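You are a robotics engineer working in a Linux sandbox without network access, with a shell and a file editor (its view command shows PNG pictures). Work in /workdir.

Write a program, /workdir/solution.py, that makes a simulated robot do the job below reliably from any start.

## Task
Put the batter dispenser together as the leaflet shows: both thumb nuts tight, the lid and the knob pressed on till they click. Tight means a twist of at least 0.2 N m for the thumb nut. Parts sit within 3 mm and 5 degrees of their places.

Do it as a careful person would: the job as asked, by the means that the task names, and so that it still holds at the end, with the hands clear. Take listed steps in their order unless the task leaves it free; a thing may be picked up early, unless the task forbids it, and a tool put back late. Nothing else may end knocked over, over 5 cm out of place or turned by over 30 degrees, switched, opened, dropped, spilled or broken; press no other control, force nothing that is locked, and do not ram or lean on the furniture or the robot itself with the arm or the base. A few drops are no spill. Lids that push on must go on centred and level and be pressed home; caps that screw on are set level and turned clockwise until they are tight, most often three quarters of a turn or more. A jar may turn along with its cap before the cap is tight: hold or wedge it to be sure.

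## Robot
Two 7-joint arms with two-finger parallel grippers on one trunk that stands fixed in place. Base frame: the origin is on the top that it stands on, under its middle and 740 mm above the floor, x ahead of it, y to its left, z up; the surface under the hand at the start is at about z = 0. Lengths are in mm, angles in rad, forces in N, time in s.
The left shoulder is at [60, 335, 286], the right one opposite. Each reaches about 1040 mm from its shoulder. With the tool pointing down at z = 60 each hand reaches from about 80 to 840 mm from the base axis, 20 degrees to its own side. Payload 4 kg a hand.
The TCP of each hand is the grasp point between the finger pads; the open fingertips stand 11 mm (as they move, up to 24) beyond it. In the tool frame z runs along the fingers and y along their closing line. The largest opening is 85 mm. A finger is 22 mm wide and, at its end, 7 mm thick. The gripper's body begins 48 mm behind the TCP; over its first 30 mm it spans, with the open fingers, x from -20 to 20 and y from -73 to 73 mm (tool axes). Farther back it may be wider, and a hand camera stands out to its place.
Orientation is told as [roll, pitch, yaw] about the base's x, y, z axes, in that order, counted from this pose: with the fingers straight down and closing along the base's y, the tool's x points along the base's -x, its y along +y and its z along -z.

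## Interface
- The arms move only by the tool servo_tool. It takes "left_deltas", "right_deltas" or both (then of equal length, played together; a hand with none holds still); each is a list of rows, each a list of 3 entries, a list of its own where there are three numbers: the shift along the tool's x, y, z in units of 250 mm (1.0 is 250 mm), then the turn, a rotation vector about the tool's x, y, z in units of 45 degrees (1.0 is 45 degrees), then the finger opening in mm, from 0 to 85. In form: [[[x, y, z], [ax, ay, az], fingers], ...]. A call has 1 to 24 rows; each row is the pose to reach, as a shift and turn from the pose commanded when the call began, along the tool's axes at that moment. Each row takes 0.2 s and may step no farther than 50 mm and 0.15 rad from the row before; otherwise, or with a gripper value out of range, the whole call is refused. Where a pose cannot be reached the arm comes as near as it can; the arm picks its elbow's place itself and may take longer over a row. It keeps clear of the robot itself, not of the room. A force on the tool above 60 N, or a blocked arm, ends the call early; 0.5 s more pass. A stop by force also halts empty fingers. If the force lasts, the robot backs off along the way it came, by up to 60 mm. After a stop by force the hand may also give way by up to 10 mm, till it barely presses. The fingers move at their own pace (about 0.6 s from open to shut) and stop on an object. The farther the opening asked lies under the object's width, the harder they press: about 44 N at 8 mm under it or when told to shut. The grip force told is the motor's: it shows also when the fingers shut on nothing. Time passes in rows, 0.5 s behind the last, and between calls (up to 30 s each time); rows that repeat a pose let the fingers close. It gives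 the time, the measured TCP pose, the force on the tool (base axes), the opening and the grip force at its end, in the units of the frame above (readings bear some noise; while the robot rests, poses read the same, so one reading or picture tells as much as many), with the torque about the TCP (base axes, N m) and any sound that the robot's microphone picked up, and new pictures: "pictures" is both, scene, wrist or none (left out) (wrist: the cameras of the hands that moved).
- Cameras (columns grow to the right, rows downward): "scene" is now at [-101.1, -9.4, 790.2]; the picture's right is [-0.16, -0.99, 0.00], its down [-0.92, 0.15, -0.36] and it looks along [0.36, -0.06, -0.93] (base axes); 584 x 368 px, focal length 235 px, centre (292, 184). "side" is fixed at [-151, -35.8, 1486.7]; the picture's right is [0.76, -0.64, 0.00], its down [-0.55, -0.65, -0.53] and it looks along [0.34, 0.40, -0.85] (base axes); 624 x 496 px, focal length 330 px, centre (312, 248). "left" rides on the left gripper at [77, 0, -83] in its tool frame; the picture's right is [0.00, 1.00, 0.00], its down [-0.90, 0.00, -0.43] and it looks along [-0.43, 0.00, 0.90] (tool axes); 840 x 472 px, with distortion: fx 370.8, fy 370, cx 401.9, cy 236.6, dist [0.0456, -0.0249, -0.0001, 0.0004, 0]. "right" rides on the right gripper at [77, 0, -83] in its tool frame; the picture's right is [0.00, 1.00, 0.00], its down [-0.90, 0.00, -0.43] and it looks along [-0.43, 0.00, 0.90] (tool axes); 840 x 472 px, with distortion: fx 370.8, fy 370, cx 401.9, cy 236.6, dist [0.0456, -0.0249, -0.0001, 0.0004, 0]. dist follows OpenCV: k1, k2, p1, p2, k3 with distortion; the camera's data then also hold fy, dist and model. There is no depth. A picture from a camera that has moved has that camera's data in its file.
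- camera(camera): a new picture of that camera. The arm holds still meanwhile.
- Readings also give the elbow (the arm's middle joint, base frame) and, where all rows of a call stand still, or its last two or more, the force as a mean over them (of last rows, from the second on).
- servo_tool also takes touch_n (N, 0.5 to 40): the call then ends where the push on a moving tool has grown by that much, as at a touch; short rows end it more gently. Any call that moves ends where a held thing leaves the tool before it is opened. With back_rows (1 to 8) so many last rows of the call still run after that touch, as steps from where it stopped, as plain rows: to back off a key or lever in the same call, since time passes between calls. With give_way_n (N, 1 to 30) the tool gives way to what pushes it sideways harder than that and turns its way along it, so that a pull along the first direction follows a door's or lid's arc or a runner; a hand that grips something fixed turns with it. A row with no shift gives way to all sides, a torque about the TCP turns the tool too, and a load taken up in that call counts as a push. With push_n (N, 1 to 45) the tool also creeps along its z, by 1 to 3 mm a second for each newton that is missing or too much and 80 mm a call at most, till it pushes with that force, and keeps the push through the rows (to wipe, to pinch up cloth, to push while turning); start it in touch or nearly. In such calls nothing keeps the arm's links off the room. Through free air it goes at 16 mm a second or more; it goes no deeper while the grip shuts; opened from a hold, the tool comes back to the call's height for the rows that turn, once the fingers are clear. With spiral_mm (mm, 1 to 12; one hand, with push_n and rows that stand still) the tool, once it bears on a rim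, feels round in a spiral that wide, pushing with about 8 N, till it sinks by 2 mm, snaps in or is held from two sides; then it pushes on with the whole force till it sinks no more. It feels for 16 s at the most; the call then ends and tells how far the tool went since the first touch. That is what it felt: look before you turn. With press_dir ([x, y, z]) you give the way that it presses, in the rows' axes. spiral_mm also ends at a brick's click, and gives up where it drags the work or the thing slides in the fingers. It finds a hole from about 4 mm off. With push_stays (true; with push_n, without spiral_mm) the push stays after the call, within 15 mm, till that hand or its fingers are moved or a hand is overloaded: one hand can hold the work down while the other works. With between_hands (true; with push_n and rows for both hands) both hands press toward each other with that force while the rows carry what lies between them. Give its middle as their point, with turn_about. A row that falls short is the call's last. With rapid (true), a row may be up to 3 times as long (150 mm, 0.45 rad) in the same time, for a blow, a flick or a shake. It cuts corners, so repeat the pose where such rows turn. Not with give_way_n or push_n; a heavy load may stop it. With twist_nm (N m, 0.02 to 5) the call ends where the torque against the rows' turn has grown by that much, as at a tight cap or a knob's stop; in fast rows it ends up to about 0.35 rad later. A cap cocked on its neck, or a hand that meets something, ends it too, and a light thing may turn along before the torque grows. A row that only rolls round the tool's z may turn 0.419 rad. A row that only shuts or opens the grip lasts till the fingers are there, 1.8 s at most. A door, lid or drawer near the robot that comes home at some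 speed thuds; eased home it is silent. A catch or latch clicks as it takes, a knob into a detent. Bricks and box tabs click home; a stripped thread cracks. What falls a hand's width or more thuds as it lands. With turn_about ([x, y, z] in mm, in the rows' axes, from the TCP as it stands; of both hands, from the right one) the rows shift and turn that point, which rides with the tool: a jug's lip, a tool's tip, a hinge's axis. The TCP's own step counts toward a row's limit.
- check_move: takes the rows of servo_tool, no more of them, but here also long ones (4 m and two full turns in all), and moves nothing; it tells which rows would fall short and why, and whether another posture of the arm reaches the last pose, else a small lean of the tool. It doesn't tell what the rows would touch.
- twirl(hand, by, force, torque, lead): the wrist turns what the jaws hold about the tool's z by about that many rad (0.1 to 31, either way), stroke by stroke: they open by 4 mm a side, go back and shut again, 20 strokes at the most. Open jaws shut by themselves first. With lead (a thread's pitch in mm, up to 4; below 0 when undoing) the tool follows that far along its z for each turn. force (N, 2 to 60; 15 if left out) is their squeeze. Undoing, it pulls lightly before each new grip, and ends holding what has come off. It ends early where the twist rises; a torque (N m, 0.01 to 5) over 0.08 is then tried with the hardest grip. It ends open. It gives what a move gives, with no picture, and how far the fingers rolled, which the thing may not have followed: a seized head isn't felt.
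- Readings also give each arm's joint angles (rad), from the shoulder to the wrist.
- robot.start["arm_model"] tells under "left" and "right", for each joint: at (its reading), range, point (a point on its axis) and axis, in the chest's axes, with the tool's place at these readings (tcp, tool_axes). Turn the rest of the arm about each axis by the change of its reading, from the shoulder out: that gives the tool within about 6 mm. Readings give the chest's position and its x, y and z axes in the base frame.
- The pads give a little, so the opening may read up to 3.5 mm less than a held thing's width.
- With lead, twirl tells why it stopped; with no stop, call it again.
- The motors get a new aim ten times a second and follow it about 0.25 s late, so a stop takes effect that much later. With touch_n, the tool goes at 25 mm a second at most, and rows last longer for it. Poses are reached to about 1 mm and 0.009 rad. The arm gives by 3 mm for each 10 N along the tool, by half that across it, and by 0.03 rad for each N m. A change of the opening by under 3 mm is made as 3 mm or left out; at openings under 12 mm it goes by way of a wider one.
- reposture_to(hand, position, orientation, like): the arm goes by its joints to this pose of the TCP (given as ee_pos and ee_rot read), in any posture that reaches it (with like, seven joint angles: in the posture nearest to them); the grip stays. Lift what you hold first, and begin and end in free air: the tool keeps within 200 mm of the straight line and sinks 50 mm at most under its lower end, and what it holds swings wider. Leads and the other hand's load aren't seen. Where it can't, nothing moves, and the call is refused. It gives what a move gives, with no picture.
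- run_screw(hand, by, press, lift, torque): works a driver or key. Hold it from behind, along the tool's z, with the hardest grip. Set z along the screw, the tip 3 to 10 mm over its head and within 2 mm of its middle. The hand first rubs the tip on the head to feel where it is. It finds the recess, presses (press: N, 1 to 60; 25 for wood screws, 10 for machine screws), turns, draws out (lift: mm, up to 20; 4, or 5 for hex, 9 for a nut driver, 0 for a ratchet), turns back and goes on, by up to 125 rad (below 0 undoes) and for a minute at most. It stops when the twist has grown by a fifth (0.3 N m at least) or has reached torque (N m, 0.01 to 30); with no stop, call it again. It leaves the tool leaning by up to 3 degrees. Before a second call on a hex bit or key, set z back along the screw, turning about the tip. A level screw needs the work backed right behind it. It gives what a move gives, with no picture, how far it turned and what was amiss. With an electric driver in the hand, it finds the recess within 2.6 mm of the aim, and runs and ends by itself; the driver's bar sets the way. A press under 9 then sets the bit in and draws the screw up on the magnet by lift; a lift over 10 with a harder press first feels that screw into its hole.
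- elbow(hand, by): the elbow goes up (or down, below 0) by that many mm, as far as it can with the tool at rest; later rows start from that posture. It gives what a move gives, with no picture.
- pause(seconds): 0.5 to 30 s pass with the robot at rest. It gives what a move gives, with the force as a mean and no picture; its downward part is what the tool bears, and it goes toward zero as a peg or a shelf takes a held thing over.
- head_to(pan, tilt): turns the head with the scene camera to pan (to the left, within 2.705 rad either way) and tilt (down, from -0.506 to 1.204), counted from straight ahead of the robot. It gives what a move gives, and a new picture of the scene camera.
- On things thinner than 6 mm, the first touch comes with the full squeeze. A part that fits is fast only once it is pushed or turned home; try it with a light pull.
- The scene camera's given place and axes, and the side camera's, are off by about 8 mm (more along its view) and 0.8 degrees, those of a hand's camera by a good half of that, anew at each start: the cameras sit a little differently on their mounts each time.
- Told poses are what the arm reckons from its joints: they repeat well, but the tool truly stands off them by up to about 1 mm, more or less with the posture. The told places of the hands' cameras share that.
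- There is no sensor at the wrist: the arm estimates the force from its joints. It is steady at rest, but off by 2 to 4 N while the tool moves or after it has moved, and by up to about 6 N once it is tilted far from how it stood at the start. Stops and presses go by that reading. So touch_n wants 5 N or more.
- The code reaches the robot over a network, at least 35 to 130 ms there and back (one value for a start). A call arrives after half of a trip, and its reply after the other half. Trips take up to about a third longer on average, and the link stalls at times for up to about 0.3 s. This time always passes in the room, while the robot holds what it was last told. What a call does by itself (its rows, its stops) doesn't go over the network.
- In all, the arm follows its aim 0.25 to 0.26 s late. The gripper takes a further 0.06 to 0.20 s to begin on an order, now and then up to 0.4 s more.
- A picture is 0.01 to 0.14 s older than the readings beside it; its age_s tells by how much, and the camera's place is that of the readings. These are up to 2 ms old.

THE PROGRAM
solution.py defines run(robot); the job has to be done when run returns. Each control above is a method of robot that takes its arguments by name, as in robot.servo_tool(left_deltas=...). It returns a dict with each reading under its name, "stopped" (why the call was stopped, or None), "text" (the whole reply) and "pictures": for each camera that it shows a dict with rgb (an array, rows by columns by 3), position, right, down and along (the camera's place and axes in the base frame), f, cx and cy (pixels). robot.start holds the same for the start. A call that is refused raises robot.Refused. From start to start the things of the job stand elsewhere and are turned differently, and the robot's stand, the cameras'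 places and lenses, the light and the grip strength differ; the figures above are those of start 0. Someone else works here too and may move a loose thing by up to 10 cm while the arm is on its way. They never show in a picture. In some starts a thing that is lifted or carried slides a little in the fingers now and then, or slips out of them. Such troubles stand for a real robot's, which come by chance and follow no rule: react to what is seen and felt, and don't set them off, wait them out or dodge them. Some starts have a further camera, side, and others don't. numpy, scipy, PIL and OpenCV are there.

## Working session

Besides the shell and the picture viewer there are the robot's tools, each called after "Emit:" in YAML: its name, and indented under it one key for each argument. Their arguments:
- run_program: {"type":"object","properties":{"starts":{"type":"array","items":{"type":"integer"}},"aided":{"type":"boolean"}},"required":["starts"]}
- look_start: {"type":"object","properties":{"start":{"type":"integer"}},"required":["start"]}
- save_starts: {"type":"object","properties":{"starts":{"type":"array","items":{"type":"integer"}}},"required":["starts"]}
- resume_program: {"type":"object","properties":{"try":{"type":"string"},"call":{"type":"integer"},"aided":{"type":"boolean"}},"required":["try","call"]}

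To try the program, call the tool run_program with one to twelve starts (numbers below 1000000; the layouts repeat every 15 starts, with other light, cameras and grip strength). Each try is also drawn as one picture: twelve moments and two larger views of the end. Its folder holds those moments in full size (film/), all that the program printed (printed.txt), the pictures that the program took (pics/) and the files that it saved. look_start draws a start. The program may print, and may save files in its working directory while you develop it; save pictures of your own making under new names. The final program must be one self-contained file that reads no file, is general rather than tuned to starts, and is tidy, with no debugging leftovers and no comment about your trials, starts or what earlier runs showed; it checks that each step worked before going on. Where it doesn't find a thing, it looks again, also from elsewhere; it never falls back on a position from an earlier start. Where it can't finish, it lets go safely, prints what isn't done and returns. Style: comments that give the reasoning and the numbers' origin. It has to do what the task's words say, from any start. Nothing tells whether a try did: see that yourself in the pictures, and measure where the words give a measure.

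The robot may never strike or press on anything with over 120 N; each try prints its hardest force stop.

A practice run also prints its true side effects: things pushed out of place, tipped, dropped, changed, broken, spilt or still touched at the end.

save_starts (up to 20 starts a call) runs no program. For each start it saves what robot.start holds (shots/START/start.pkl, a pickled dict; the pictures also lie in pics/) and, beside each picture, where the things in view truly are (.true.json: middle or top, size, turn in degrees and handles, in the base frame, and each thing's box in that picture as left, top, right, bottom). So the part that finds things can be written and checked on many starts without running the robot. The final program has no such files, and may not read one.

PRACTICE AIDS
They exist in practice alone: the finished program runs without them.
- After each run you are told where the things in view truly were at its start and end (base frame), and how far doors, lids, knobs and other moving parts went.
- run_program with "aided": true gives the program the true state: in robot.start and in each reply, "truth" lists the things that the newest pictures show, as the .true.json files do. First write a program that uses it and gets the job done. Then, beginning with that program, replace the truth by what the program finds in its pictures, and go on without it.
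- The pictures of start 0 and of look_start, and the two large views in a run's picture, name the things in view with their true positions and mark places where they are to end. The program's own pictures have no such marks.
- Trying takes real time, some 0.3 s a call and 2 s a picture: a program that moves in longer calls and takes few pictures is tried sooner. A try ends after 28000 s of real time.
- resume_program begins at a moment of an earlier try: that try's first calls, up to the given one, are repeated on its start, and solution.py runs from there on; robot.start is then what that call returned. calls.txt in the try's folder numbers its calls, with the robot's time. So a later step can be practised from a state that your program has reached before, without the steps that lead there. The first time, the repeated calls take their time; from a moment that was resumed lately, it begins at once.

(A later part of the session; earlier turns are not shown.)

```bash
cd /workdir && cat src/45_plan.py src/50_bench.py
```

```text
# ---------------------------------------------------------------- planning

class Grip(NamedTuple):
    """How a part is taken. The fingers close along the y axis of one of the places."""
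    tips: float  # height of the fingertips over the part's bottom
    width: float  # between the pads
    opening: float  # on the way in
    ask: float = 0.0  # opening asked for to hold it; only soft parts get less than a full squeeze
    places: tuple = (Pose(),)
    lean: float = 1.1  # the most that the tool may lean when it sets the part in (rad)


GRIPS = {
    "tray": Grip(6, 57, 72, places=(Pose(), at(-25), at(25))),
    "grid": Grip(15.5, 18.8, 33, places=(at(43), at(-43))),
    "bridge": Grip(-4, 54, 70, places=(Pose(), at(z=5))),
    "nut": Grip(5, 25.5, 40, lean=0.0),
    "nozzle": Grip(41, 28, 44),
    # The ring is taken by its wall, so that it stays round.
    "ring": Grip(4, 11, 24, places=(at(y=15.4), at(y=-15.4)), lean=0.1),
    "hopper": Grip(80, 5.3, 24, places=(at(y=41.6), at(y=-41.6))),
    "strainer": Grip(13, 18.7, 34),
    "rod": Grip(112, 7.3, 28),
    "spring": Grip(14, 14.7, 30, ask=11),
    "lid": Grip(14, 29.7, 46),
    "knob": Grip(12, 27.3, 42),
}
LEANS = (0.0, 0.09, 0.2, 0.35, 0.55, 0.8, 1.03, 2.1, 2.35, 2.6)
RELEASE = 9.0  # mm by which the fingers open to let go
FAR = 40.0  # clearances beyond this are all alike
TABLE = Thing("table", Pose(), Shape(Box(3000, 3000, -50, 0)))


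class Plan(NamedTuple):
    """Who takes a part and how: the tool's pose in the part's frame, once that frame is turned
    about its own axis by spin."""
    arm: Arm
    hold: Pose
    spin: float


def holds_on(grip, lean, bites):
    """The tool's poses on a part at this lean to either side, the preferred ones first.

    The fingertips reach a bite (mm) past the place's axis, and keep above the grip's height.
    """
    holds = []
    for place in grip.places:
        for bite in bites:
            for axes in [tool_axes(0, sign * lean) for sign in ((1, -1) if lean else (1,))]:
                contact = UP * (grip.tips + 11 * abs(np.sin(lean)) + 8 * abs(np.cos(lean)))
                back = finger_reach(grip.width) - bite
                holds.append(place * Pose(contact - back * axes[:, 2], axes))
    return holds


def limb(start, end, radius):
    return Round(radius, -radius, np.linalg.norm(end - start) + radius, place=toward(start, end))


def room(arm, joints, things, gap=None):
    """The clearance (mm) at these joint angles: as the hand is, or empty and open by gap."""
    if joints is None:
        return -np.inf
    elbow, wrist, tool = arm.links(joints)
    # Points with the berth that each needs: the hand's body is known less well than the fingers,
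    # and the arm's links are 50 mm thick.
    groups = [(tool.outer(finger_shape(round(gap or arm.gap)).skin(7)), 0),
              (tool.outer(HAND_BODY.skin(16)), 8),
              (np.linspace(elbow, wrist, 10), 60),
              (np.linspace(elbow, (elbow + arm.shoulder) / 2, 6), 60)]
    if arm.load and not gap:
        groups.append(((tool * arm.carry).outer(arm.load.shape.skin(8)), 0))
    points = np.vstack([group for group, _ in groups])
    berth = np.concatenate([np.full(len(group), extra) for group, extra in groups])
    if (points[:, 2] - berth).min() < -1:
        return -np.inf
    least = FAR
    for thing in things:
        near = np.linalg.norm(points - thing.middle, axis=1) < thing.shape.radius + berth + least
        if near.any():
            # The robot's own parts are only roughly measured, so room to them counts half.
            weight = 0.5 if thing.name == "robot" else 1.0
            least = min(least, weight * (thing.distance(points[near]) - berth[near]).min())
    return least


def best_turn(arm, name, pose, hold, gap, things, lift, least=1.0):
    """The turn of the part's frame that leaves the hand most room to come down on it by lift.

    Returns a score, which is below zero if no turn leaves the least room (mm), and the turn.
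    """
    best = (-1.0, 0.0)
    for spin in np.arange(0, 2 * np.pi, np.pi if name in OBLONG else np.pi / 12):
        tool = pose * at(yaw=spin) * hold
        joints = arm.posture(tool)
        if joints is None or tool.R[2, 2] > -0.45:
            continue
        # A wrist in mid range and a bent elbow leave freedom for looking and correcting.
        ease = 3 - 0.5 * abs(joints[6]) - 3 * ramp(joints[3], 0.7, 0.3)
        clear = 20.0
        for height in np.linspace(0, lift, 5):
            clear = min(clear, room(arm, arm.posture(tool.raised(height)), things, gap))
            if clear < least or clear - least + ease < best[0]:
                break
        else:
            best = (clear - least + ease, spin)
    return best


def way_is_clear(arm, start, end, things, margin):
    """Whether the arm keeps this margin while its joints go evenly from start to end."""
    steps = np.linspace(start, end, int(np.abs(end - start).max() / 0.07) + 3)[1:]
    # Every fourth step first, as that finds most obstacles sooner.
    steps = np.vstack([steps[first::4] for first in (2, 0, 1, 3)])
    return all(room(arm, joints, things) >= margin for joints in steps)


def lifted(arm, tool, height, draw):
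    """The tool brought up to this height, and drawn toward a spot well ahead of the shoulder:
    by the share draw, or as far as it takes to be in reach."""
    tool = tool.raised(max(0, height - tool.p[2]))
    ahead = arm.station(-0.3, 420, tool.p[2])
    for share in np.linspace(draw, 1, 16):
        pose = tool.shifted(share * (ahead.p - tool.p))
        if arm.posture(pose) is not None:
            return pose
    return ahead


def route(arm, goal, things, lowest):
    """Joint angles that lead to the goal: up, across by the lowest clear way, and down."""
    ends = ((arm.tool, arm.joints), (goal, arm.posture(goal)))
    rooms = [room(arm, joints, things) for _, joints in ends]

    @lru_cache(maxsize=None)
    def stop_over(end, draw, height, margin):
        """The joint angles of a stop over that end; None unless it is reached with room."""
        tool, joints = ends[end]
        top = arm.posture(lifted(arm, tool, height, draw))
        if (room(arm, top, things + [TABLE]) >= margin
                and way_is_clear(arm, joints, top, things, min(margin, rooms[end]) - 3)):
            return top

    def cost(way):
        # A load may slide down by 15 mm, so twice that margin is worth a higher way.
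        margin, (draw_up, up), (draw_over, over) = way
        return {30: 0, 15: 200, 5: 900}[margin] + 1.1 * up + over + 250 * (draw_up + draw_over)

    stops = [list(product((0, 0.3, 1), np.arange(max(lowest, z), max(520, z + 1), 25)))
             for z in (arm.tool.p[2], goal.p[2])]
    ways = product((30, 15, 5), *stops) if ends[1][1] is not None else ()
    for margin, first, last in sorted(ways, key=cost):
        up = stop_over(0, *first, margin)
        over = None if up is None else stop_over(1, *last, margin)
        if over is not None and way_is_clear(arm, up, over, things + [TABLE], margin):
            return [arm.joints, up, over, ends[1][1]]
    raise Trouble(f"no clear way for the {arm.side} arm")


# ---------------------------------------------------------------- the robot at its table

# Till the things on the table are known, all the room up to the leaflet's height is taken.
UNKNOWN = Thing("unknown", Pose(), Shape(Box(3000, 3000, 0, 290)))
BODY = Thing("robot", Pose(), TRUNK)
SURVEY_HEIGHT = 370.0
NEAR = 220.0  # moves shorter than this stay within what the hand camera has just shown
ROD_X = 45.0  # where the rod stands along its block
SURE = 0.42  # true fits find a support of 0.5 to 0.9, false ones mostly far less
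# Things whose edges are crisp and whose heights are sure, to measure the cameras by.
LANDMARKS = ("stand", "block", "hopper", "lid", "bridge", "strainer", "tray", "grid", "ring")


class Bench:
    """Both arms, what is known to stand on the table, and the ways of getting about and looking."""

    def __init__(self, robot):
        self.robot = robot
        self.arms = [Arm(robot, "left"), Arm(robot, "right")]
        self.things = [UNKNOWN]
        self.table = None
        self.busy = None  # the arm that is out of its parking place
        self.tuned = []  # the arms whose cameras have been measured closely

    def others(self, *skipped):
        """All things but these and what is being carried."""
        skipped += tuple(arm.load for arm in self.arms)
        return [thing for thing in self.things if thing not in skipped]

    def obstacles(self, arm, *skipped):
        """What the arm has to keep off, given that the other arm is parked."""
        other = self.arms[1 - self.arms.index(arm)]
        elbow, wrist, tool = other.links(other.posture(self.parking(other)))
        limbs = Shape(limb(other.shoulder, elbow, 55), limb(elbow, wrist, 55),
                      limb(wrist, tool.p, 80))
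        return self.others(*skipped) + [BODY, Thing("robot", Pose(), limbs)]

    @staticmethod
    def parking(arm):
        return arm.station(1.3, 390, 380)

    def use(self, arm):
        """Only one arm is over the table at a time."""
        if self.busy not in (None, arm):
            self.travel(self.busy, self.parking(self.busy))
        self.busy = arm

    def travel(self, arm, goal):
        """Cross the table. A load is carried low, so that it can't fall far; an empty hand keeps
        over all loose things, since someone may have moved them."""
        lowest = 0.0
        if not arm.load and apart(arm.tool, goal) > NEAR:
            lowest = max([0] + [thing.top for thing in self.others() if thing.loose]) + 50
        stops = route(arm, goal, self.obstacles(arm), lowest)
        for start, end in zip(stops, stops[1:]):
            # Wide swings go in pieces, as each has to keep near its own straight line.
            for joints in np.linspace(start, end, int(abs(end[0] - start[0]) / 1.2) + 2)[1:]:
                if np.abs(joints - arm.joints).max() > 0.03:
                    arm.swing_to(joints)

    def approach(self, arm, goal):
        """Get to where a short straight move to the goal is free."""
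        start, end, things = arm.joints, arm.posture(goal), self.obstacles(arm)
        if end is None:
            raise Trouble(f"the {arm.side} arm can't reach")
        margin = min(22 if arm.load else 12, room(arm, start, things), room(arm, end, things)) - 2
        if not (apart(arm.tool, goal) < NEAR and np.abs(end - start).max() < 0.8
                and way_is_clear(arm, start, end, things, margin)):
            self.travel(arm, goal)

    def look(self, arm, tool):
        self.approach(arm, tool)
        return arm.view_from(tool)

    def outlook(self, arm, tool, thing):
        """The share of the thing's edges that the hand camera would have from this pose."""
        camera = tool * CAMERA
        points, _ = thing.shape.edges(thing.pose.inner(camera.p), thing.shape.radius / 3)
        points = thing.pose.outer(points)
        x, y, z = camera.inner(points).T
        shown = (np.abs(x) < z) & (np.abs(y) < 0.57 * z)
        blinds = self.others() + [Thing("fingers", tool, finger_shape(round(arm.gap)))]
        blinds += [arm.load.placed(tool * arm.carry)] if arm.load else []
        return in_sight(camera.p, points[shown], blinds).sum() / len(points)

    def open_up(self):
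        """Lift both hands over the leaflet's height and park them, which clears the head's view."""
        for arm in self.arms:
            arm.line_to(arm.tool.raised(max(0, SURVEY_HEIGHT - arm.tool.p[2])))
        for arm in sorted(self.arms, key=lambda arm: -arm.tool.p[1] * arm.mirror):
            self.travel(arm, self.parking(arm))
        self.table = table_outline(View(self.robot.head_to(pan=0.0, tilt=1.2)["pictures"]["scene"]))

    def survey(self, area, twist=0.0):
        """Hand-camera views from above that show each spot of the area at least twice.

        twist (rad) turns all the stations, so that a second survey looks from elsewhere.
        """
        cells = grid_of(*[np.arange(low, high, 30.0)
                          for low, high in zip(area.min(0), area.max(0))], [0.0])
        cells = cells[(inside(area, cells) > 0) & (inside(self.table, cells) > 0)]
        options = []
        for arm in self.arms:
            obstacles = self.obstacles(arm)
            for swing in np.arange(-1.9, 1.4, 0.3) + twist:
                for radius, lean in ((300, 0.3), (450, 0), (540, 0.3), (700, 0.7)):
                    tool = arm.station(swing, radius, SURVEY_HEIGHT + 30 * lean, lean)
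                    if room(arm, arm.posture(tool), obstacles) > 25:
                        options.append((arm, swing, tool, self.coverage(tool, cells)))
        wanted, chosen = np.full(len(cells), 2), []
        while options:
            gains = [wanted[covered].sum() for *_, covered in options]
            if max(gains) < min(20, len(cells) / 4):
                break
            chosen.append(options.pop(np.argmax(gains)))
            wanted = np.maximum(wanted - chosen[-1][3], 0)
        views = []
        for arm, _, tool, _ in sorted(chosen, key=lambda c: (c[0] is not self.busy, c[0].side, -c[1])):
            self.use(arm)
            views.append(self.look(arm, tool))
        return views

    def coverage(self, tool, cells):
        """Which cells the hand camera has from this pose: near, and above the fingers' image."""
        camera = tool * CAMERA
        x, y, z = camera.inner(cells).T
        covered = ((np.abs(x) < 0.9 * z) & (y > -0.52 * z) & (y < 0.15 * z)
                   & (np.linalg.norm(cells - camera.p, axis=1) < 620))
        blinds = [thing for thing in self.things if thing.name == "leaflet"]
        covered[covered] = in_sight(camera.p, cells[covered], blinds + [BODY])
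        return covered

    def named(self, name):
        return [thing for thing in self.things if thing.name == name]

    def discover(self, name, views, area):
        """Add the named thing, as the views show it in area, to the known ones."""
        others = self.others(UNKNOWN)
        sure, pose = 0.0, None
        if name != "rod":
            rest = at(z=14 if name == "bridge" else 0)
            sure, pose = find(Thing(name), [rest], views, self.table, area, others)
        # The rod is too thin to show from above. It stands in the block, at one end or the other.
        for block in self.named("block") if name == "rod" else ():
            for end in (block.pose, block.pose * at(yaw=np.pi)):
                rod = Thing(name, end * at(ROD_X))
                support = judge(rod, views, others, 8)
                if support > sure:
                    sure, pose, block.pose = support, rod.pose, end
        if sure < SURE:
            return None
        self.things.append(Thing(name, pose))
        if name == "bridge":
            self.things.insert(0, Thing("rest", pose.raised(-14)))
        return self.things[-1]

    def take_stock(self):
        """Find everything. Large things come first: what they cover is left out for the rest."""
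        missing = ["stand", "leaflet", "block", "hopper", "lid", "bridge", "strainer", "tray",
                   "grid", "nozzle", "ring", "knob", "nut", "nut", "rod", "spring"]
        views = []
        for twist in (0.0, 0.15, 0.07):
            views += self.survey(self.table, twist)
            missing = [name for name in missing if not self.discover(name, views, self.table)]
            known = [thing for thing in self.things if thing is not UNKNOWN]
            calibrate(self.arms, [thing for thing in known if thing.name in LANDMARKS], views,
                      known, (8, 8, 6, 6, 4, 4, 3, 2, 2))
            for thing in known:
                if thing.name not in LANDMARKS + ("rest",):
                    judge(thing, views, self.others(thing, UNKNOWN), 6)
            if not missing:
                break
        if "leaflet" in missing or "stand" in missing:
            raise Trouble(f"not found: {', '.join(missing)}")
        self.things.remove(UNKNOWN)

    def tune_camera(self, arm):
        """Find the camera's mount closely, from pictures of the stand with the hand rolled round.

        The arm's own errors hardly change over such small moves, so all disagreement is the mount's.
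        """
        stand, views = self.named("stand")[0], []
        obstacles = self.obstacles(arm)
        way = heading(stand.pose.p - arm.shoulder) + np.pi
        top = max(thing.top for thing in self.things if apart(thing.pose, stand.pose) < 100)
        self.use(arm)
        for roll, across, rise in ((-2.3, 0, 0), (-0.8, 70, 0), (-0.8, -70, 100),
                                   (0.8, 70, 100), (0.8, -70, 0), (2.3, 0, 0)):
            middle = stand.pose.p + about_z(way + roll) @ (0, across, top + 70 + rise)
            tools = [Pose(middle + UP * extra, tool_axes(way + roll)) for extra in (0, 50, 100)]
            tools = [tool for tool in tools if room(arm, arm.posture(tool), obstacles) > 20]
            views += [self.look(arm, tool) for tool in tools[:1]]
        calibrate([arm], [thing for thing in self.things if thing.name in LANDMARKS], views,
                  self.things, (6, 6, 4, 4, 3, 3, 2, 2, 2))
        self.tuned.append(arm)
```

```bash
cd /workdir && cat src/55_hands.py src/60_job.py src/70_run.py
```

```text
# ---------------------------------------------------------------- handling loose parts

TOUCH = 7.0  # N: safely above the 4 N by which the force reading errs in motion
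GUARD = 12.0  # N: ends a move on which nothing should be met
# Level tops on which a dropped part can come to lie: their length, width and height.
FLOORS = {"stand": (208, 128, 15.7), "grid": (100, 48, 14), "bridge": (200, 54, 8),
          "block": (140, 60, 30), "lid": (90, 90, 11), "leaflet": (420, 193, 3)}


class Handler(Bench):
    """Picks parts up, puts them down and finds them again."""

    def __init__(self, robot):
        super().__init__(robot)
        self.lost = {}  # where each part that went missing was last known

    def plan(self, part, goal, rise, most_lean=np.pi):
        """The best way to carry the part to goal, coming down on that by rise; None if none."""
        grip, best = GRIPS[part.name], (-np.inf, None)
        # A part that lies on its side leaves the fingers less depth.
        bites = (8,) if part.pose.tilt < 0.2 else (8, 3, -2)
        for lean in (lean for lean in LEANS if lean <= most_lean):
            for arm in self.arms:
                things = self.obstacles(arm, part)
                for rank, hold in enumerate(holds_on(grip, lean, bites)):
                    take, spin = best_turn(arm, part.name, part.pose, hold, grip.opening, things, 70)
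                    if take < 0:
                        continue
                    put, _ = best_turn(arm, part.name, goal, hold, grip.width + RELEASE, things, rise)
                    # Room at the part counts most, as the neighbours' places are less sure.
                    score = (min(take, 12) + 0.3 * (take + put) - 14 * lean - 0.5 * rank
                             + 2 * (arm is self.busy))
                    if put >= 0 and score > best[0]:
                        best = (score, Plan(arm, hold, spin))
            if best[0] > 22 - 14 * lean:
                break
        return best[1]

    def facing(self, arm, goal, rise, least):
        """The turn about its own axis with which the load is best set down at goal; None if
        none leaves the hand the least room."""
        gap = GRIPS[arm.load.name].width + RELEASE
        score, spin = best_turn(arm, arm.load.name, goal, arm.carry.inverse(), gap,
                                self.obstacles(arm), rise, least)
        return at(yaw=spin) if score >= 0 else None

    def free_spots(self, part, rest=Pose()):
        """Bare spots on the table, those on the way from the part to the stand first."""
        stand = self.named("stand")[0]
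        spots = grid_of(*[np.arange(low, high, 25.0)
                          for low, high in zip(self.table.min(0), self.table.max(0))], [5.0])
        berth = np.hypot(*rest.outer(part.shape.corners)[:, :2].T).max() + 30
        free = inside(self.table, spots) > berth + 20
        for thing in self.others(part) + [BODY]:
            free &= thing.distance(spots) > berth
        spots = [at(x, y, 0, part.pose.yaw) * rest for x, y, _ in spots[free]]
        return sorted(spots, key=lambda spot: 2 * apart(spot, stand.pose) + apart(spot, part.pose))

    def forget(self, thing):
        self.lost[thing.name] = thing.middle
        self.things.remove(thing)

    def confirm(self, part, views, reach):
        """Fit a part that is taken to lie within reach (mm) of its known pose."""
        twin, spin = copy(part), 0 if is_round(part.name, part.pose) else reach / 100
        if fit_either(twin, views, self.others(part), (reach, reach, 0.7, 0, 0, spin),
                      np.array([1, 1, 1, 0.03, 0.03, 0.02]) * max(reach, 6)) < SURE:
            self.forget(part)
            raise Trouble(f"the {part.name} isn't where it was")
        part.pose = twin.pose

    def check_load(self, arm, view):
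        """Measure how the part sits in the fingers. One that slides sinks and swivels on the pads."""
        pads = Pose(arm.tool.outer((0, 0, finger_reach(arm.gap) - 8)), about_z(arm.tool.yaw))
        twin = copy(arm.load)
        if fit_either(twin, [view], [], (0.3, 0.2, 1, 0.003, 0.005, 0.004),
                      (1.5, 0.4, 18, 0.01, 0.2, 0.01), pads) < 0.3:
            raise Trouble(f"the {twin.name} doesn't sit in the fingers as it should")
        arm.load.pose = twin.pose
        arm.hold(arm.load)

    def look_round(self, arm, tool, thing):
        """Views of the thing from either side of the pose, past the fingers and their load.
        Two sides also tell the height of what they show."""
        obstacles, views = self.obstacles(arm), []
        nearer = 1 if tool.inner(arm.tool.p)[1] > 0 else -1
        for side in (nearer, -nearer):
            best = (0.0, tool)
            for back, across, rise in grid_of((-20, 15, 50), (45, 75, 105), (0, 35, 70)):
                pose = tool.shifted(about_z(tool.yaw) @ (back, side * across, rise))
                # Near views measure best.
                worth = self.outlook(arm, pose, thing) * (1 - (rise + across) / 350)
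                if worth > best[0] and room(arm, arm.posture(pose), obstacles) > (22 if arm.load else 10):
                    best = (worth, pose)
            views.append(self.look(arm, best[1]))
            if arm.load:
                self.check_load(arm, views[-1])
        return views

    def take(self, part, plan):
        """Close the fingers on the part, after a last look that it is still there."""
        arm, grip = plan.arm, GRIPS[part.name]
        part.pose = part.pose * at(yaw=plan.spin)

        def tool_at(height):
            return (part.pose * plan.hold).raised(height)

        # From this height over its grip the fingers pass over the part.
        hover = max(part.top + 15 - tool_at(0).outer((0, 0, 24))[2], 35)
        self.use(arm)
        arm.jaws(grip.opening)
        before, views = part.pose, self.look_round(arm, tool_at(hover + 30), part)
        self.confirm(part, views, 8)
        if np.linalg.norm(part.pose.p - before.p) > 10 or abs(part.pose.tilt - before.tilt) > 0.1:
            raise Trouble(f"the {part.name} lies otherwise than planned for")
        views.append(self.look(arm, tool_at(hover)))
        if fit(copy(part), views[-1:], self.others(part), (1, 1, 1, 0, 0, 0)) < 0.3:
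            raise Trouble(f"the {part.name} has just been moved")
        self.confirm(part, views, 1.5)
        arm.settle_at(tool_at(hover), within=1.0)
        arm.settle_at(tool_at(0), step=5, touch_n=GUARD)
        arm.jaws(grip.ask)
        if not (grip.ask or grip.width) - 3 < arm.gap < grip.width + 3 or arm.squeeze < 1:
            raise Trouble(f"the fingers missed the {part.name}")
        # The fingers have drawn the part into their middle and squared it up.
        part.pose = arm.tool * plan.hold.inverse()
        arm.hold(part)

    def rise_clear(self, arm):
        """Go straight up till the fingers and their load are over whatever stands round them."""
        low = min([arm.tool.outer((0, 0, 24))[2] - 8] + ([arm.load.bottom] if arm.load else []))
        column = np.linspace(arm.tool.p * (1, 1, 0), arm.tool.p, 30)
        top = max([0] + [thing.top for thing in self.others()
                         if thing.name != "leaflet" and thing.distance(column).min() < 45])
        arm.line_to(arm.tool.raised(max(top + 15 - low, 20)), step=8)

    def let_go(self, arm):
        part, arm.load = arm.load, None
        arm.jaws(round(GRIPS[part.name].width + RELEASE))
        self.rise_clear(arm)

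    def put_down(self, arm, spots=None):
        """Stand the load on the first of the spots that leaves the hand room, or on any free one."""
        part = arm.load
        for spot in spots or self.free_spots(part):
            facing = self.facing(arm, spot, 60, 0 if spots else 8)
            if facing:
                self.travel(arm, arm.tool_for(spot.raised(60) * facing))
                arm.line_to(arm.tool_for(spot.raised(-2) * facing), step=3, touch_n=TOUCH)
                self.let_go(arm)
                part.pose = spot * facing
                return
        raise Trouble(f"no room to put the {part.name} down")

    def hunt(self, name):
        """Find a part that has been dropped or moved: near its last place, then anywhere."""
        near, views = self.lost.get(name, self.named("stand")[0].middle), []
        for twist, area in ((0.0, disc(near, 150)), (0.15, disc(near, 300)), (0.07, self.table),
                            (0.22, disc(near, 200))):
            views += self.survey(area, twist)
            if name in ("rod", "bridge") and self.find_with_holder(name, views, area):
                return
            others = self.others()
            finds = [find(Thing(name), rests_of(name), views, self.table, area, others)]
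            for floor in others if finds[0][0] < SURE + 0.1 else ():
                if floor.name in FLOORS and inside(area, [floor.middle])[0] > -60:
                    length, width, height = FLOORS[floor.name]
                    top = floor.pose.outer(Box(length, width, 0, height).corners()[:4])
                    rests = [rest.raised(top[0, 2]) for rest in rests_of(name)]
                    finds.append(find(Thing(name), rests, views, self.table, top[:, :2], others, floor))
            sure, pose = max(finds, key=lambda found: found[0])
            if sure >= SURE:
                self.things.append(Thing(name, pose))
                return
        raise Stuck(f"the {name} isn't to be found")

    def find_with_holder(self, name, views, area):
        """Look for the rod in its block or the bridge on its rest, which may have been moved too."""
        holders = self.named("block" if name == "rod" else "rest")
        self.things = [thing for thing in self.things if thing not in holders]
        if name == "rod" and not self.discover("block", views, area):
            self.things += holders
        found = self.discover(name, views, area)
        if name == "bridge" and not found:
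            self.things += holders
        return found


# ---------------------------------------------------------------- the job

class Step(NamedTuple):
    """One picture of the leaflet. Heights are of the part's bottom over the base's bottom."""
    part: str
    base: str  # the thing by which the part is lined up
    seat: float  # where it comes to rest
    entry: float  # where it can first touch what is built
    slack: float = 2.0  # how far over its seat it may stand when merely set in
    x: float = 0.0
    drop: float = 0.0  # how far over its seat it is let go


STEPS = (
    Step("tray", "stand", 15.7, 18.5),
    Step("grid", "tray", 4, 18),
    Step("bridge", "stand", 78, 94.6),
    # A nut stands on the first turn of its thread, 7.5 mm over the bridge.
    *[Step("nut", "bridge", 8, 16.6, slack=9, x=x) for x in (-STUD_X, STUD_X)],
    Step("nozzle", "bridge", -18, 8),
    # The finger inside the ring has to stop short of the spigot's tip.
    Step("ring", "nozzle", 36, 60, drop=21.5),
    Step("hopper", "nozzle", 44, 60),
    Step("strainer", "hopper", 50, 100),
    Step("rod", "hopper", 2, 78),
    Step("spring", "rod", 81.3, 144),
    # The lid and the knob stand on their catches. The lid meets the rod before the hopper.
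    Step("lid", "hopper", 93, 146, slack=5),
    Step("knob", "lid", 41, 53, slack=5),
)
NUT_TWIST = 0.3  # N m: half as much again as the 0.2 that counts as tight
THREAD_PITCH = 1.25  # mm: a nut sinks 7.5 mm in six turns
# Where else to try when a part stands on the rim of its seat, in mm along the hand's x and y.
# The closest fits leave 0.5 mm of play, and the pictures tell x less well than y.
FEELERS = ((0, 0), (0.7, 0), (-0.7, 0), (0.35, 0.6), (-0.35, -0.6), (-0.35, 0.6), (0.35, -0.6),
           (1.4, 0), (-1.4, 0), (0, 1.3), (0, -1.3), (2.2, 0), (-2.2, 0))


class Shifted(Trouble):
    """What is built doesn't stand where it did."""


class Job(Handler):
    """Builds the dispenser, one step of the leaflet after the other."""

    def __init__(self, robot):
        super().__init__(robot)
        self.built = []

    def seat_of(self, step, height=None):
        base = self.named(step.base)[0]
        return base.pose * at(step.x, 0, step.seat if height is None else height)

    def goal_of(self, step):
        """Where the hand has to bring the part."""
        return self.seat_of(step).raised(step.drop)

    def clear_height(self, step):
        """The height, counted as in the step, at which a part passes over all that is built."""
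        top = max(thing.top for thing in self.built + self.named("stand"))
        return top + 25 - self.named(step.base)[0].pose.p[2]

    def in_seat(self, step, part, slack):
        """Whether the part is within the job's 3 mm and 5 degrees of its seat, or slack over it."""
        off = self.seat_of(step).inverse() * part.pose
        askew = max(off.tilt, abs(wrap(off.yaw, np.pi)) if part.name in OBLONG else 0)
        return np.hypot(*off.p[:2]) < 3 and -3 < off.p[2] < slack and askew < np.radians(5)

    # -------- fetching

    def bring_nearer(self, part, step):
        """Move a part that no grip takes straight to its seat: stand it where one does, or, if
        it is upside down, lay it on its side first."""
        rise = self.clear_height(step) - step.seat
        for rest in rests_of(part.name):
            if rest.tilt < max(part.pose.tilt - 0.5, 0.1):
                for spot in self.free_spots(part, rest)[:60:4]:
                    start, part.pose = part.pose, spot
                    onward = rest.tilt > 0.1 or self.plan(part, self.goal_of(step), rise, 0.0)
                    part.pose = start
                    plan = onward and self.plan(part, spot, 60)
                    if plan:
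                        self.take(part, plan)
                        self.rise_clear(plan.arm)
                        return self.put_down(plan.arm, spots=[spot])
        raise Trouble(f"no grip reaches the {part.name}")

    def fetch(self, step):
        """Get the step's part into a hand that can set it in."""
        for _ in range(4):
            if not any(thing.loose for thing in self.named(step.part)):
                self.hunt(step.part)
            part = min((thing for thing in self.named(step.part) if thing.loose),
                       key=lambda thing: np.linalg.norm(thing.pose.p - self.seat_of(step).p))
            rise = self.clear_height(step) - step.seat
            plan = self.plan(part, self.goal_of(step), rise, GRIPS[part.name].lean)
            if plan:
                if plan.arm not in self.tuned:
                    self.tune_camera(plan.arm)
                return self.take(part, plan)
            self.bring_nearer(part, step)
        raise Trouble(f"no grip takes the {step.part} to its seat")

    # -------- setting in

    def sight_base(self, step, views):
        """The base's pose as these views show it. Its level place is kept for later steps."""
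        base = self.named(step.base)[0]
        twin = copy(base)
        spin, tilt = 0.03 * (base.name in OBLONG), 0.02 * (base.name == "rod")
        if fit(twin, views, self.others(base), (4, 4, 0.5, tilt, tilt, spin)) < SURE:
            raise Shifted(f"the {base.name} isn't where it was")
        base.pose = Pose((*twin.pose.p[:2], base.pose.p[2]), twin.pose.R)
        return twin.pose

    def set_in(self, step, arm):
        """Lower the held part into its seat, lined up by the pictures and checked by the depth."""
        part, clear = arm.load, self.clear_height(step)
        base = self.named(step.base)[0].pose
        # The grip was planned with room to spare, and the fingers are drawn on the thick side.
        facing = self.facing(arm, self.goal_of(step), clear - step.seat, -2)
        if not facing:
            raise Trouble(f"the hand has no room to set the {part.name} in")

        def tool_at(height, feeler=(0, 0)):
            pose = base * at(step.x, 0, height) * facing
            return arm.tool_for(pose.shifted(about_z(arm.tool.yaw) @ (*feeler, 0)))

        def height():
            return base.inner(part.pose.p)[2]

        views = self.look_round(arm, tool_at(clear), self.named(step.base)[0])
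        base = self.sight_base(step, views)
        if np.pi - tool_at(clear).tilt > GRIPS[part.name].lean + 0.05:
            raise Trouble(f"the {part.name} has swivelled in the fingers")
        self.approach(arm, tool_at(clear))
        arm.settle_at(tool_at(clear), within=1.5)
        arm.settle_at(tool_at(step.entry + 5), within=1.5, step=5, touch_n=GUARD)
        view = arm.view_from(arm.tool)
        self.check_load(arm, view)
        base = self.sight_base(step, views + [view])
        rim, feeler, untried = step.entry, FEELERS[0], list(FEELERS[1:])
        if step.drop:
            arm.settle_at(tool_at(rim + 3))
            return arm.settle_at(tool_at(step.seat + step.drop), within=0.4)
        while True:
            arm.settle_at(tool_at(rim + 3, feeler))
            if not arm.line_to(tool_at(rim - 4, feeler), step=1.5, touch_n=TOUCH)["stopped"]:
                arm.line_to(tool_at(step.seat - 3, feeler), step=3, touch_n=TOUCH)
            if height() < step.seat + step.slack:
                return
            if height() < rim - 5:  # past one rim and on the next
                untried = [offset for offset in FEELERS if offset != feeler]
            if not untried:
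                raise Trouble(f"the {part.name} doesn't go in")
            rim = height()
            arm.line_to(arm.tool.raised(3))
            self.check_load(arm, arm.view_from(arm.tool))
            feeler = untried.pop(0)

    def tighten(self, step, arm):
        """Run the nut down its stud till the twist tells that it is tight."""
        nut, start, arm.load = arm.load, arm.tool, None
        # A call makes 2.6 turns, and six bring the nut home.
        for _ in range(4):
            arm.read(self.robot.twirl(hand=arm.side, by=31.0, force=15, torque=NUT_TWIST,
                                      lead=THREAD_PITCH))
            if arm.stopped:
                break
        tight, arm.asked = "torque asked" in (arm.stopped or ""), arm.gap
        nut.pose = self.seat_of(step, step.seat if tight else step.seat + 4)
        self.rise_clear(arm)
        arm.line_to(Pose(arm.tool.p, start.R))
        if not tight:
            raise Trouble("the nut didn't come tight")

    def press(self, arm):
        """Push the held part down, harder each time, till it clicks; catches take at 13 to 18 N."""
        for force in (20, 28, 36):
            arm.line_to(arm.tool.raised(-14), step=1.5, touch_n=force)
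            if arm.clicked:
                return
        raise Trouble(f"the {arm.load.name} didn't click")

    def push_ring_home(self, step, arm):
        """Push down the ring, which tends to wedge askew, with fingers that just pass the spigot."""
        gap = 30
        arm.jaws(gap)

        def tool_at(height):
            return Pose(self.seat_of(step, height + 8 + finger_reach(gap)).p, tool_axes(arm.tool.yaw))

        arm.settle_at(tool_at(step.entry + 4), within=0.5)
        arm.line_to(tool_at(step.seat - 2), step=2, touch_n=GUARD)
        arm.jaws(48)
        self.rise_clear(arm)

    def check_seated(self, step, part, arm):
        """See that the part stands in its seat, and count it as built if so."""
        seat = self.seat_of(step)
        part.pose = at(*seat.p, part.pose.yaw)
        views = self.look_round(arm, Pose(arm.tool.p + UP * 10, tool_axes(arm.tool.yaw)), part)
        self.confirm(part, views, 3)
        if not self.in_seat(step, part, 3):
            raise Trouble(f"the {part.name} isn't seated")
        part.pose = at(*part.pose.p[:2], seat.p[2], part.pose.yaw)
        part.loose = False
        self.built.append(part)

    def do(self, step):
        if not self.busy.load:
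            self.fetch(step)
        arm, part = self.busy, self.busy.load
        arm.clicked = False
        if not self.in_seat(step, part, step.slack):
            self.rise_clear(arm)
            self.set_in(step, arm)
        if part.name == "nut":
            self.tighten(step, arm)
        else:
            if part.name in ("lid", "knob"):
                self.press(arm)
            self.let_go(arm)
        if part.name == "ring":
            self.push_ring_home(step, arm)
        self.check_seated(step, part, arm)

    # -------- trouble

    def find_stand_again(self):
        """Look for the stand with all that is built on it, and see that the last part still sits."""
        members = self.named("stand") + self.built
        old, area = members[0].pose, disc(members[0].pose.p, 130)
        sure, pose = find(Thing("stand", shape=joined(members)), [Pose()], self.survey(area),
                          self.table, area, self.others(*members))
        if sure < SURE:
            raise Trouble("the stand isn't to be found")
        # Its two ends are alike, so it is taken to have turned the least.
        motion = at(*pose.p, old.yaw + wrap(pose.yaw - old.yaw, np.pi)) * old.inverse()
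        for thing in members:
            thing.pose = motion * thing.pose

    def recover(self, step, trouble):
        """After trouble, get the hand empty and clear, so that the step can begin anew."""
        arm, part = self.busy, self.busy.load
        if isinstance(trouble, Slipped):
            arm.load = None
            if apart(part.pose, self.seat_of(step)) < 4:
                part.pose = at(*self.seat_of(step).p, part.pose.yaw)
            else:
                self.forget(part)
        if not arm.load:
            arm.jaws(min(max(round(arm.gap + RELEASE), 30), 85))
        self.rise_clear(arm)
        if arm.load:
            self.put_down(arm)
        if isinstance(trouble, Shifted):
            self.find_stand_again()

    def persevere(self, step):
        """Do the step, beginning anew after each trouble."""
        trouble = None
        for _ in range(8):
            try:
                if trouble:
                    print(f"{step.part}: {trouble}; trying again")
                    self.recover(step, trouble)
                return self.do(step)
            except Trouble as error:
                trouble = error
        raise trouble

    def withdraw(self):
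        """Leave the work with empty hands. Where no way is found, the hand stays where it is."""
        with suppress(Trouble, self.robot.Refused):
            if self.busy and self.busy.load:
                self.recover(None, None)
        with suppress(Trouble, self.robot.Refused):
            if self.busy:
                self.travel(self.busy, self.parking(self.busy))


def run(robot):
    job = Job(robot)
    try:
        job.open_up()
        job.take_stock()
        for step in STEPS:
            job.persevere(step)
        print("The dispenser is put together.")
    except (Trouble, Stuck, robot.Refused) as reason:
        left = ", ".join(step.part for step in STEPS[len(job.built):])
        print(f"Stopped, because {reason}. Not built in: {left}.")
    job.withdraw()
```

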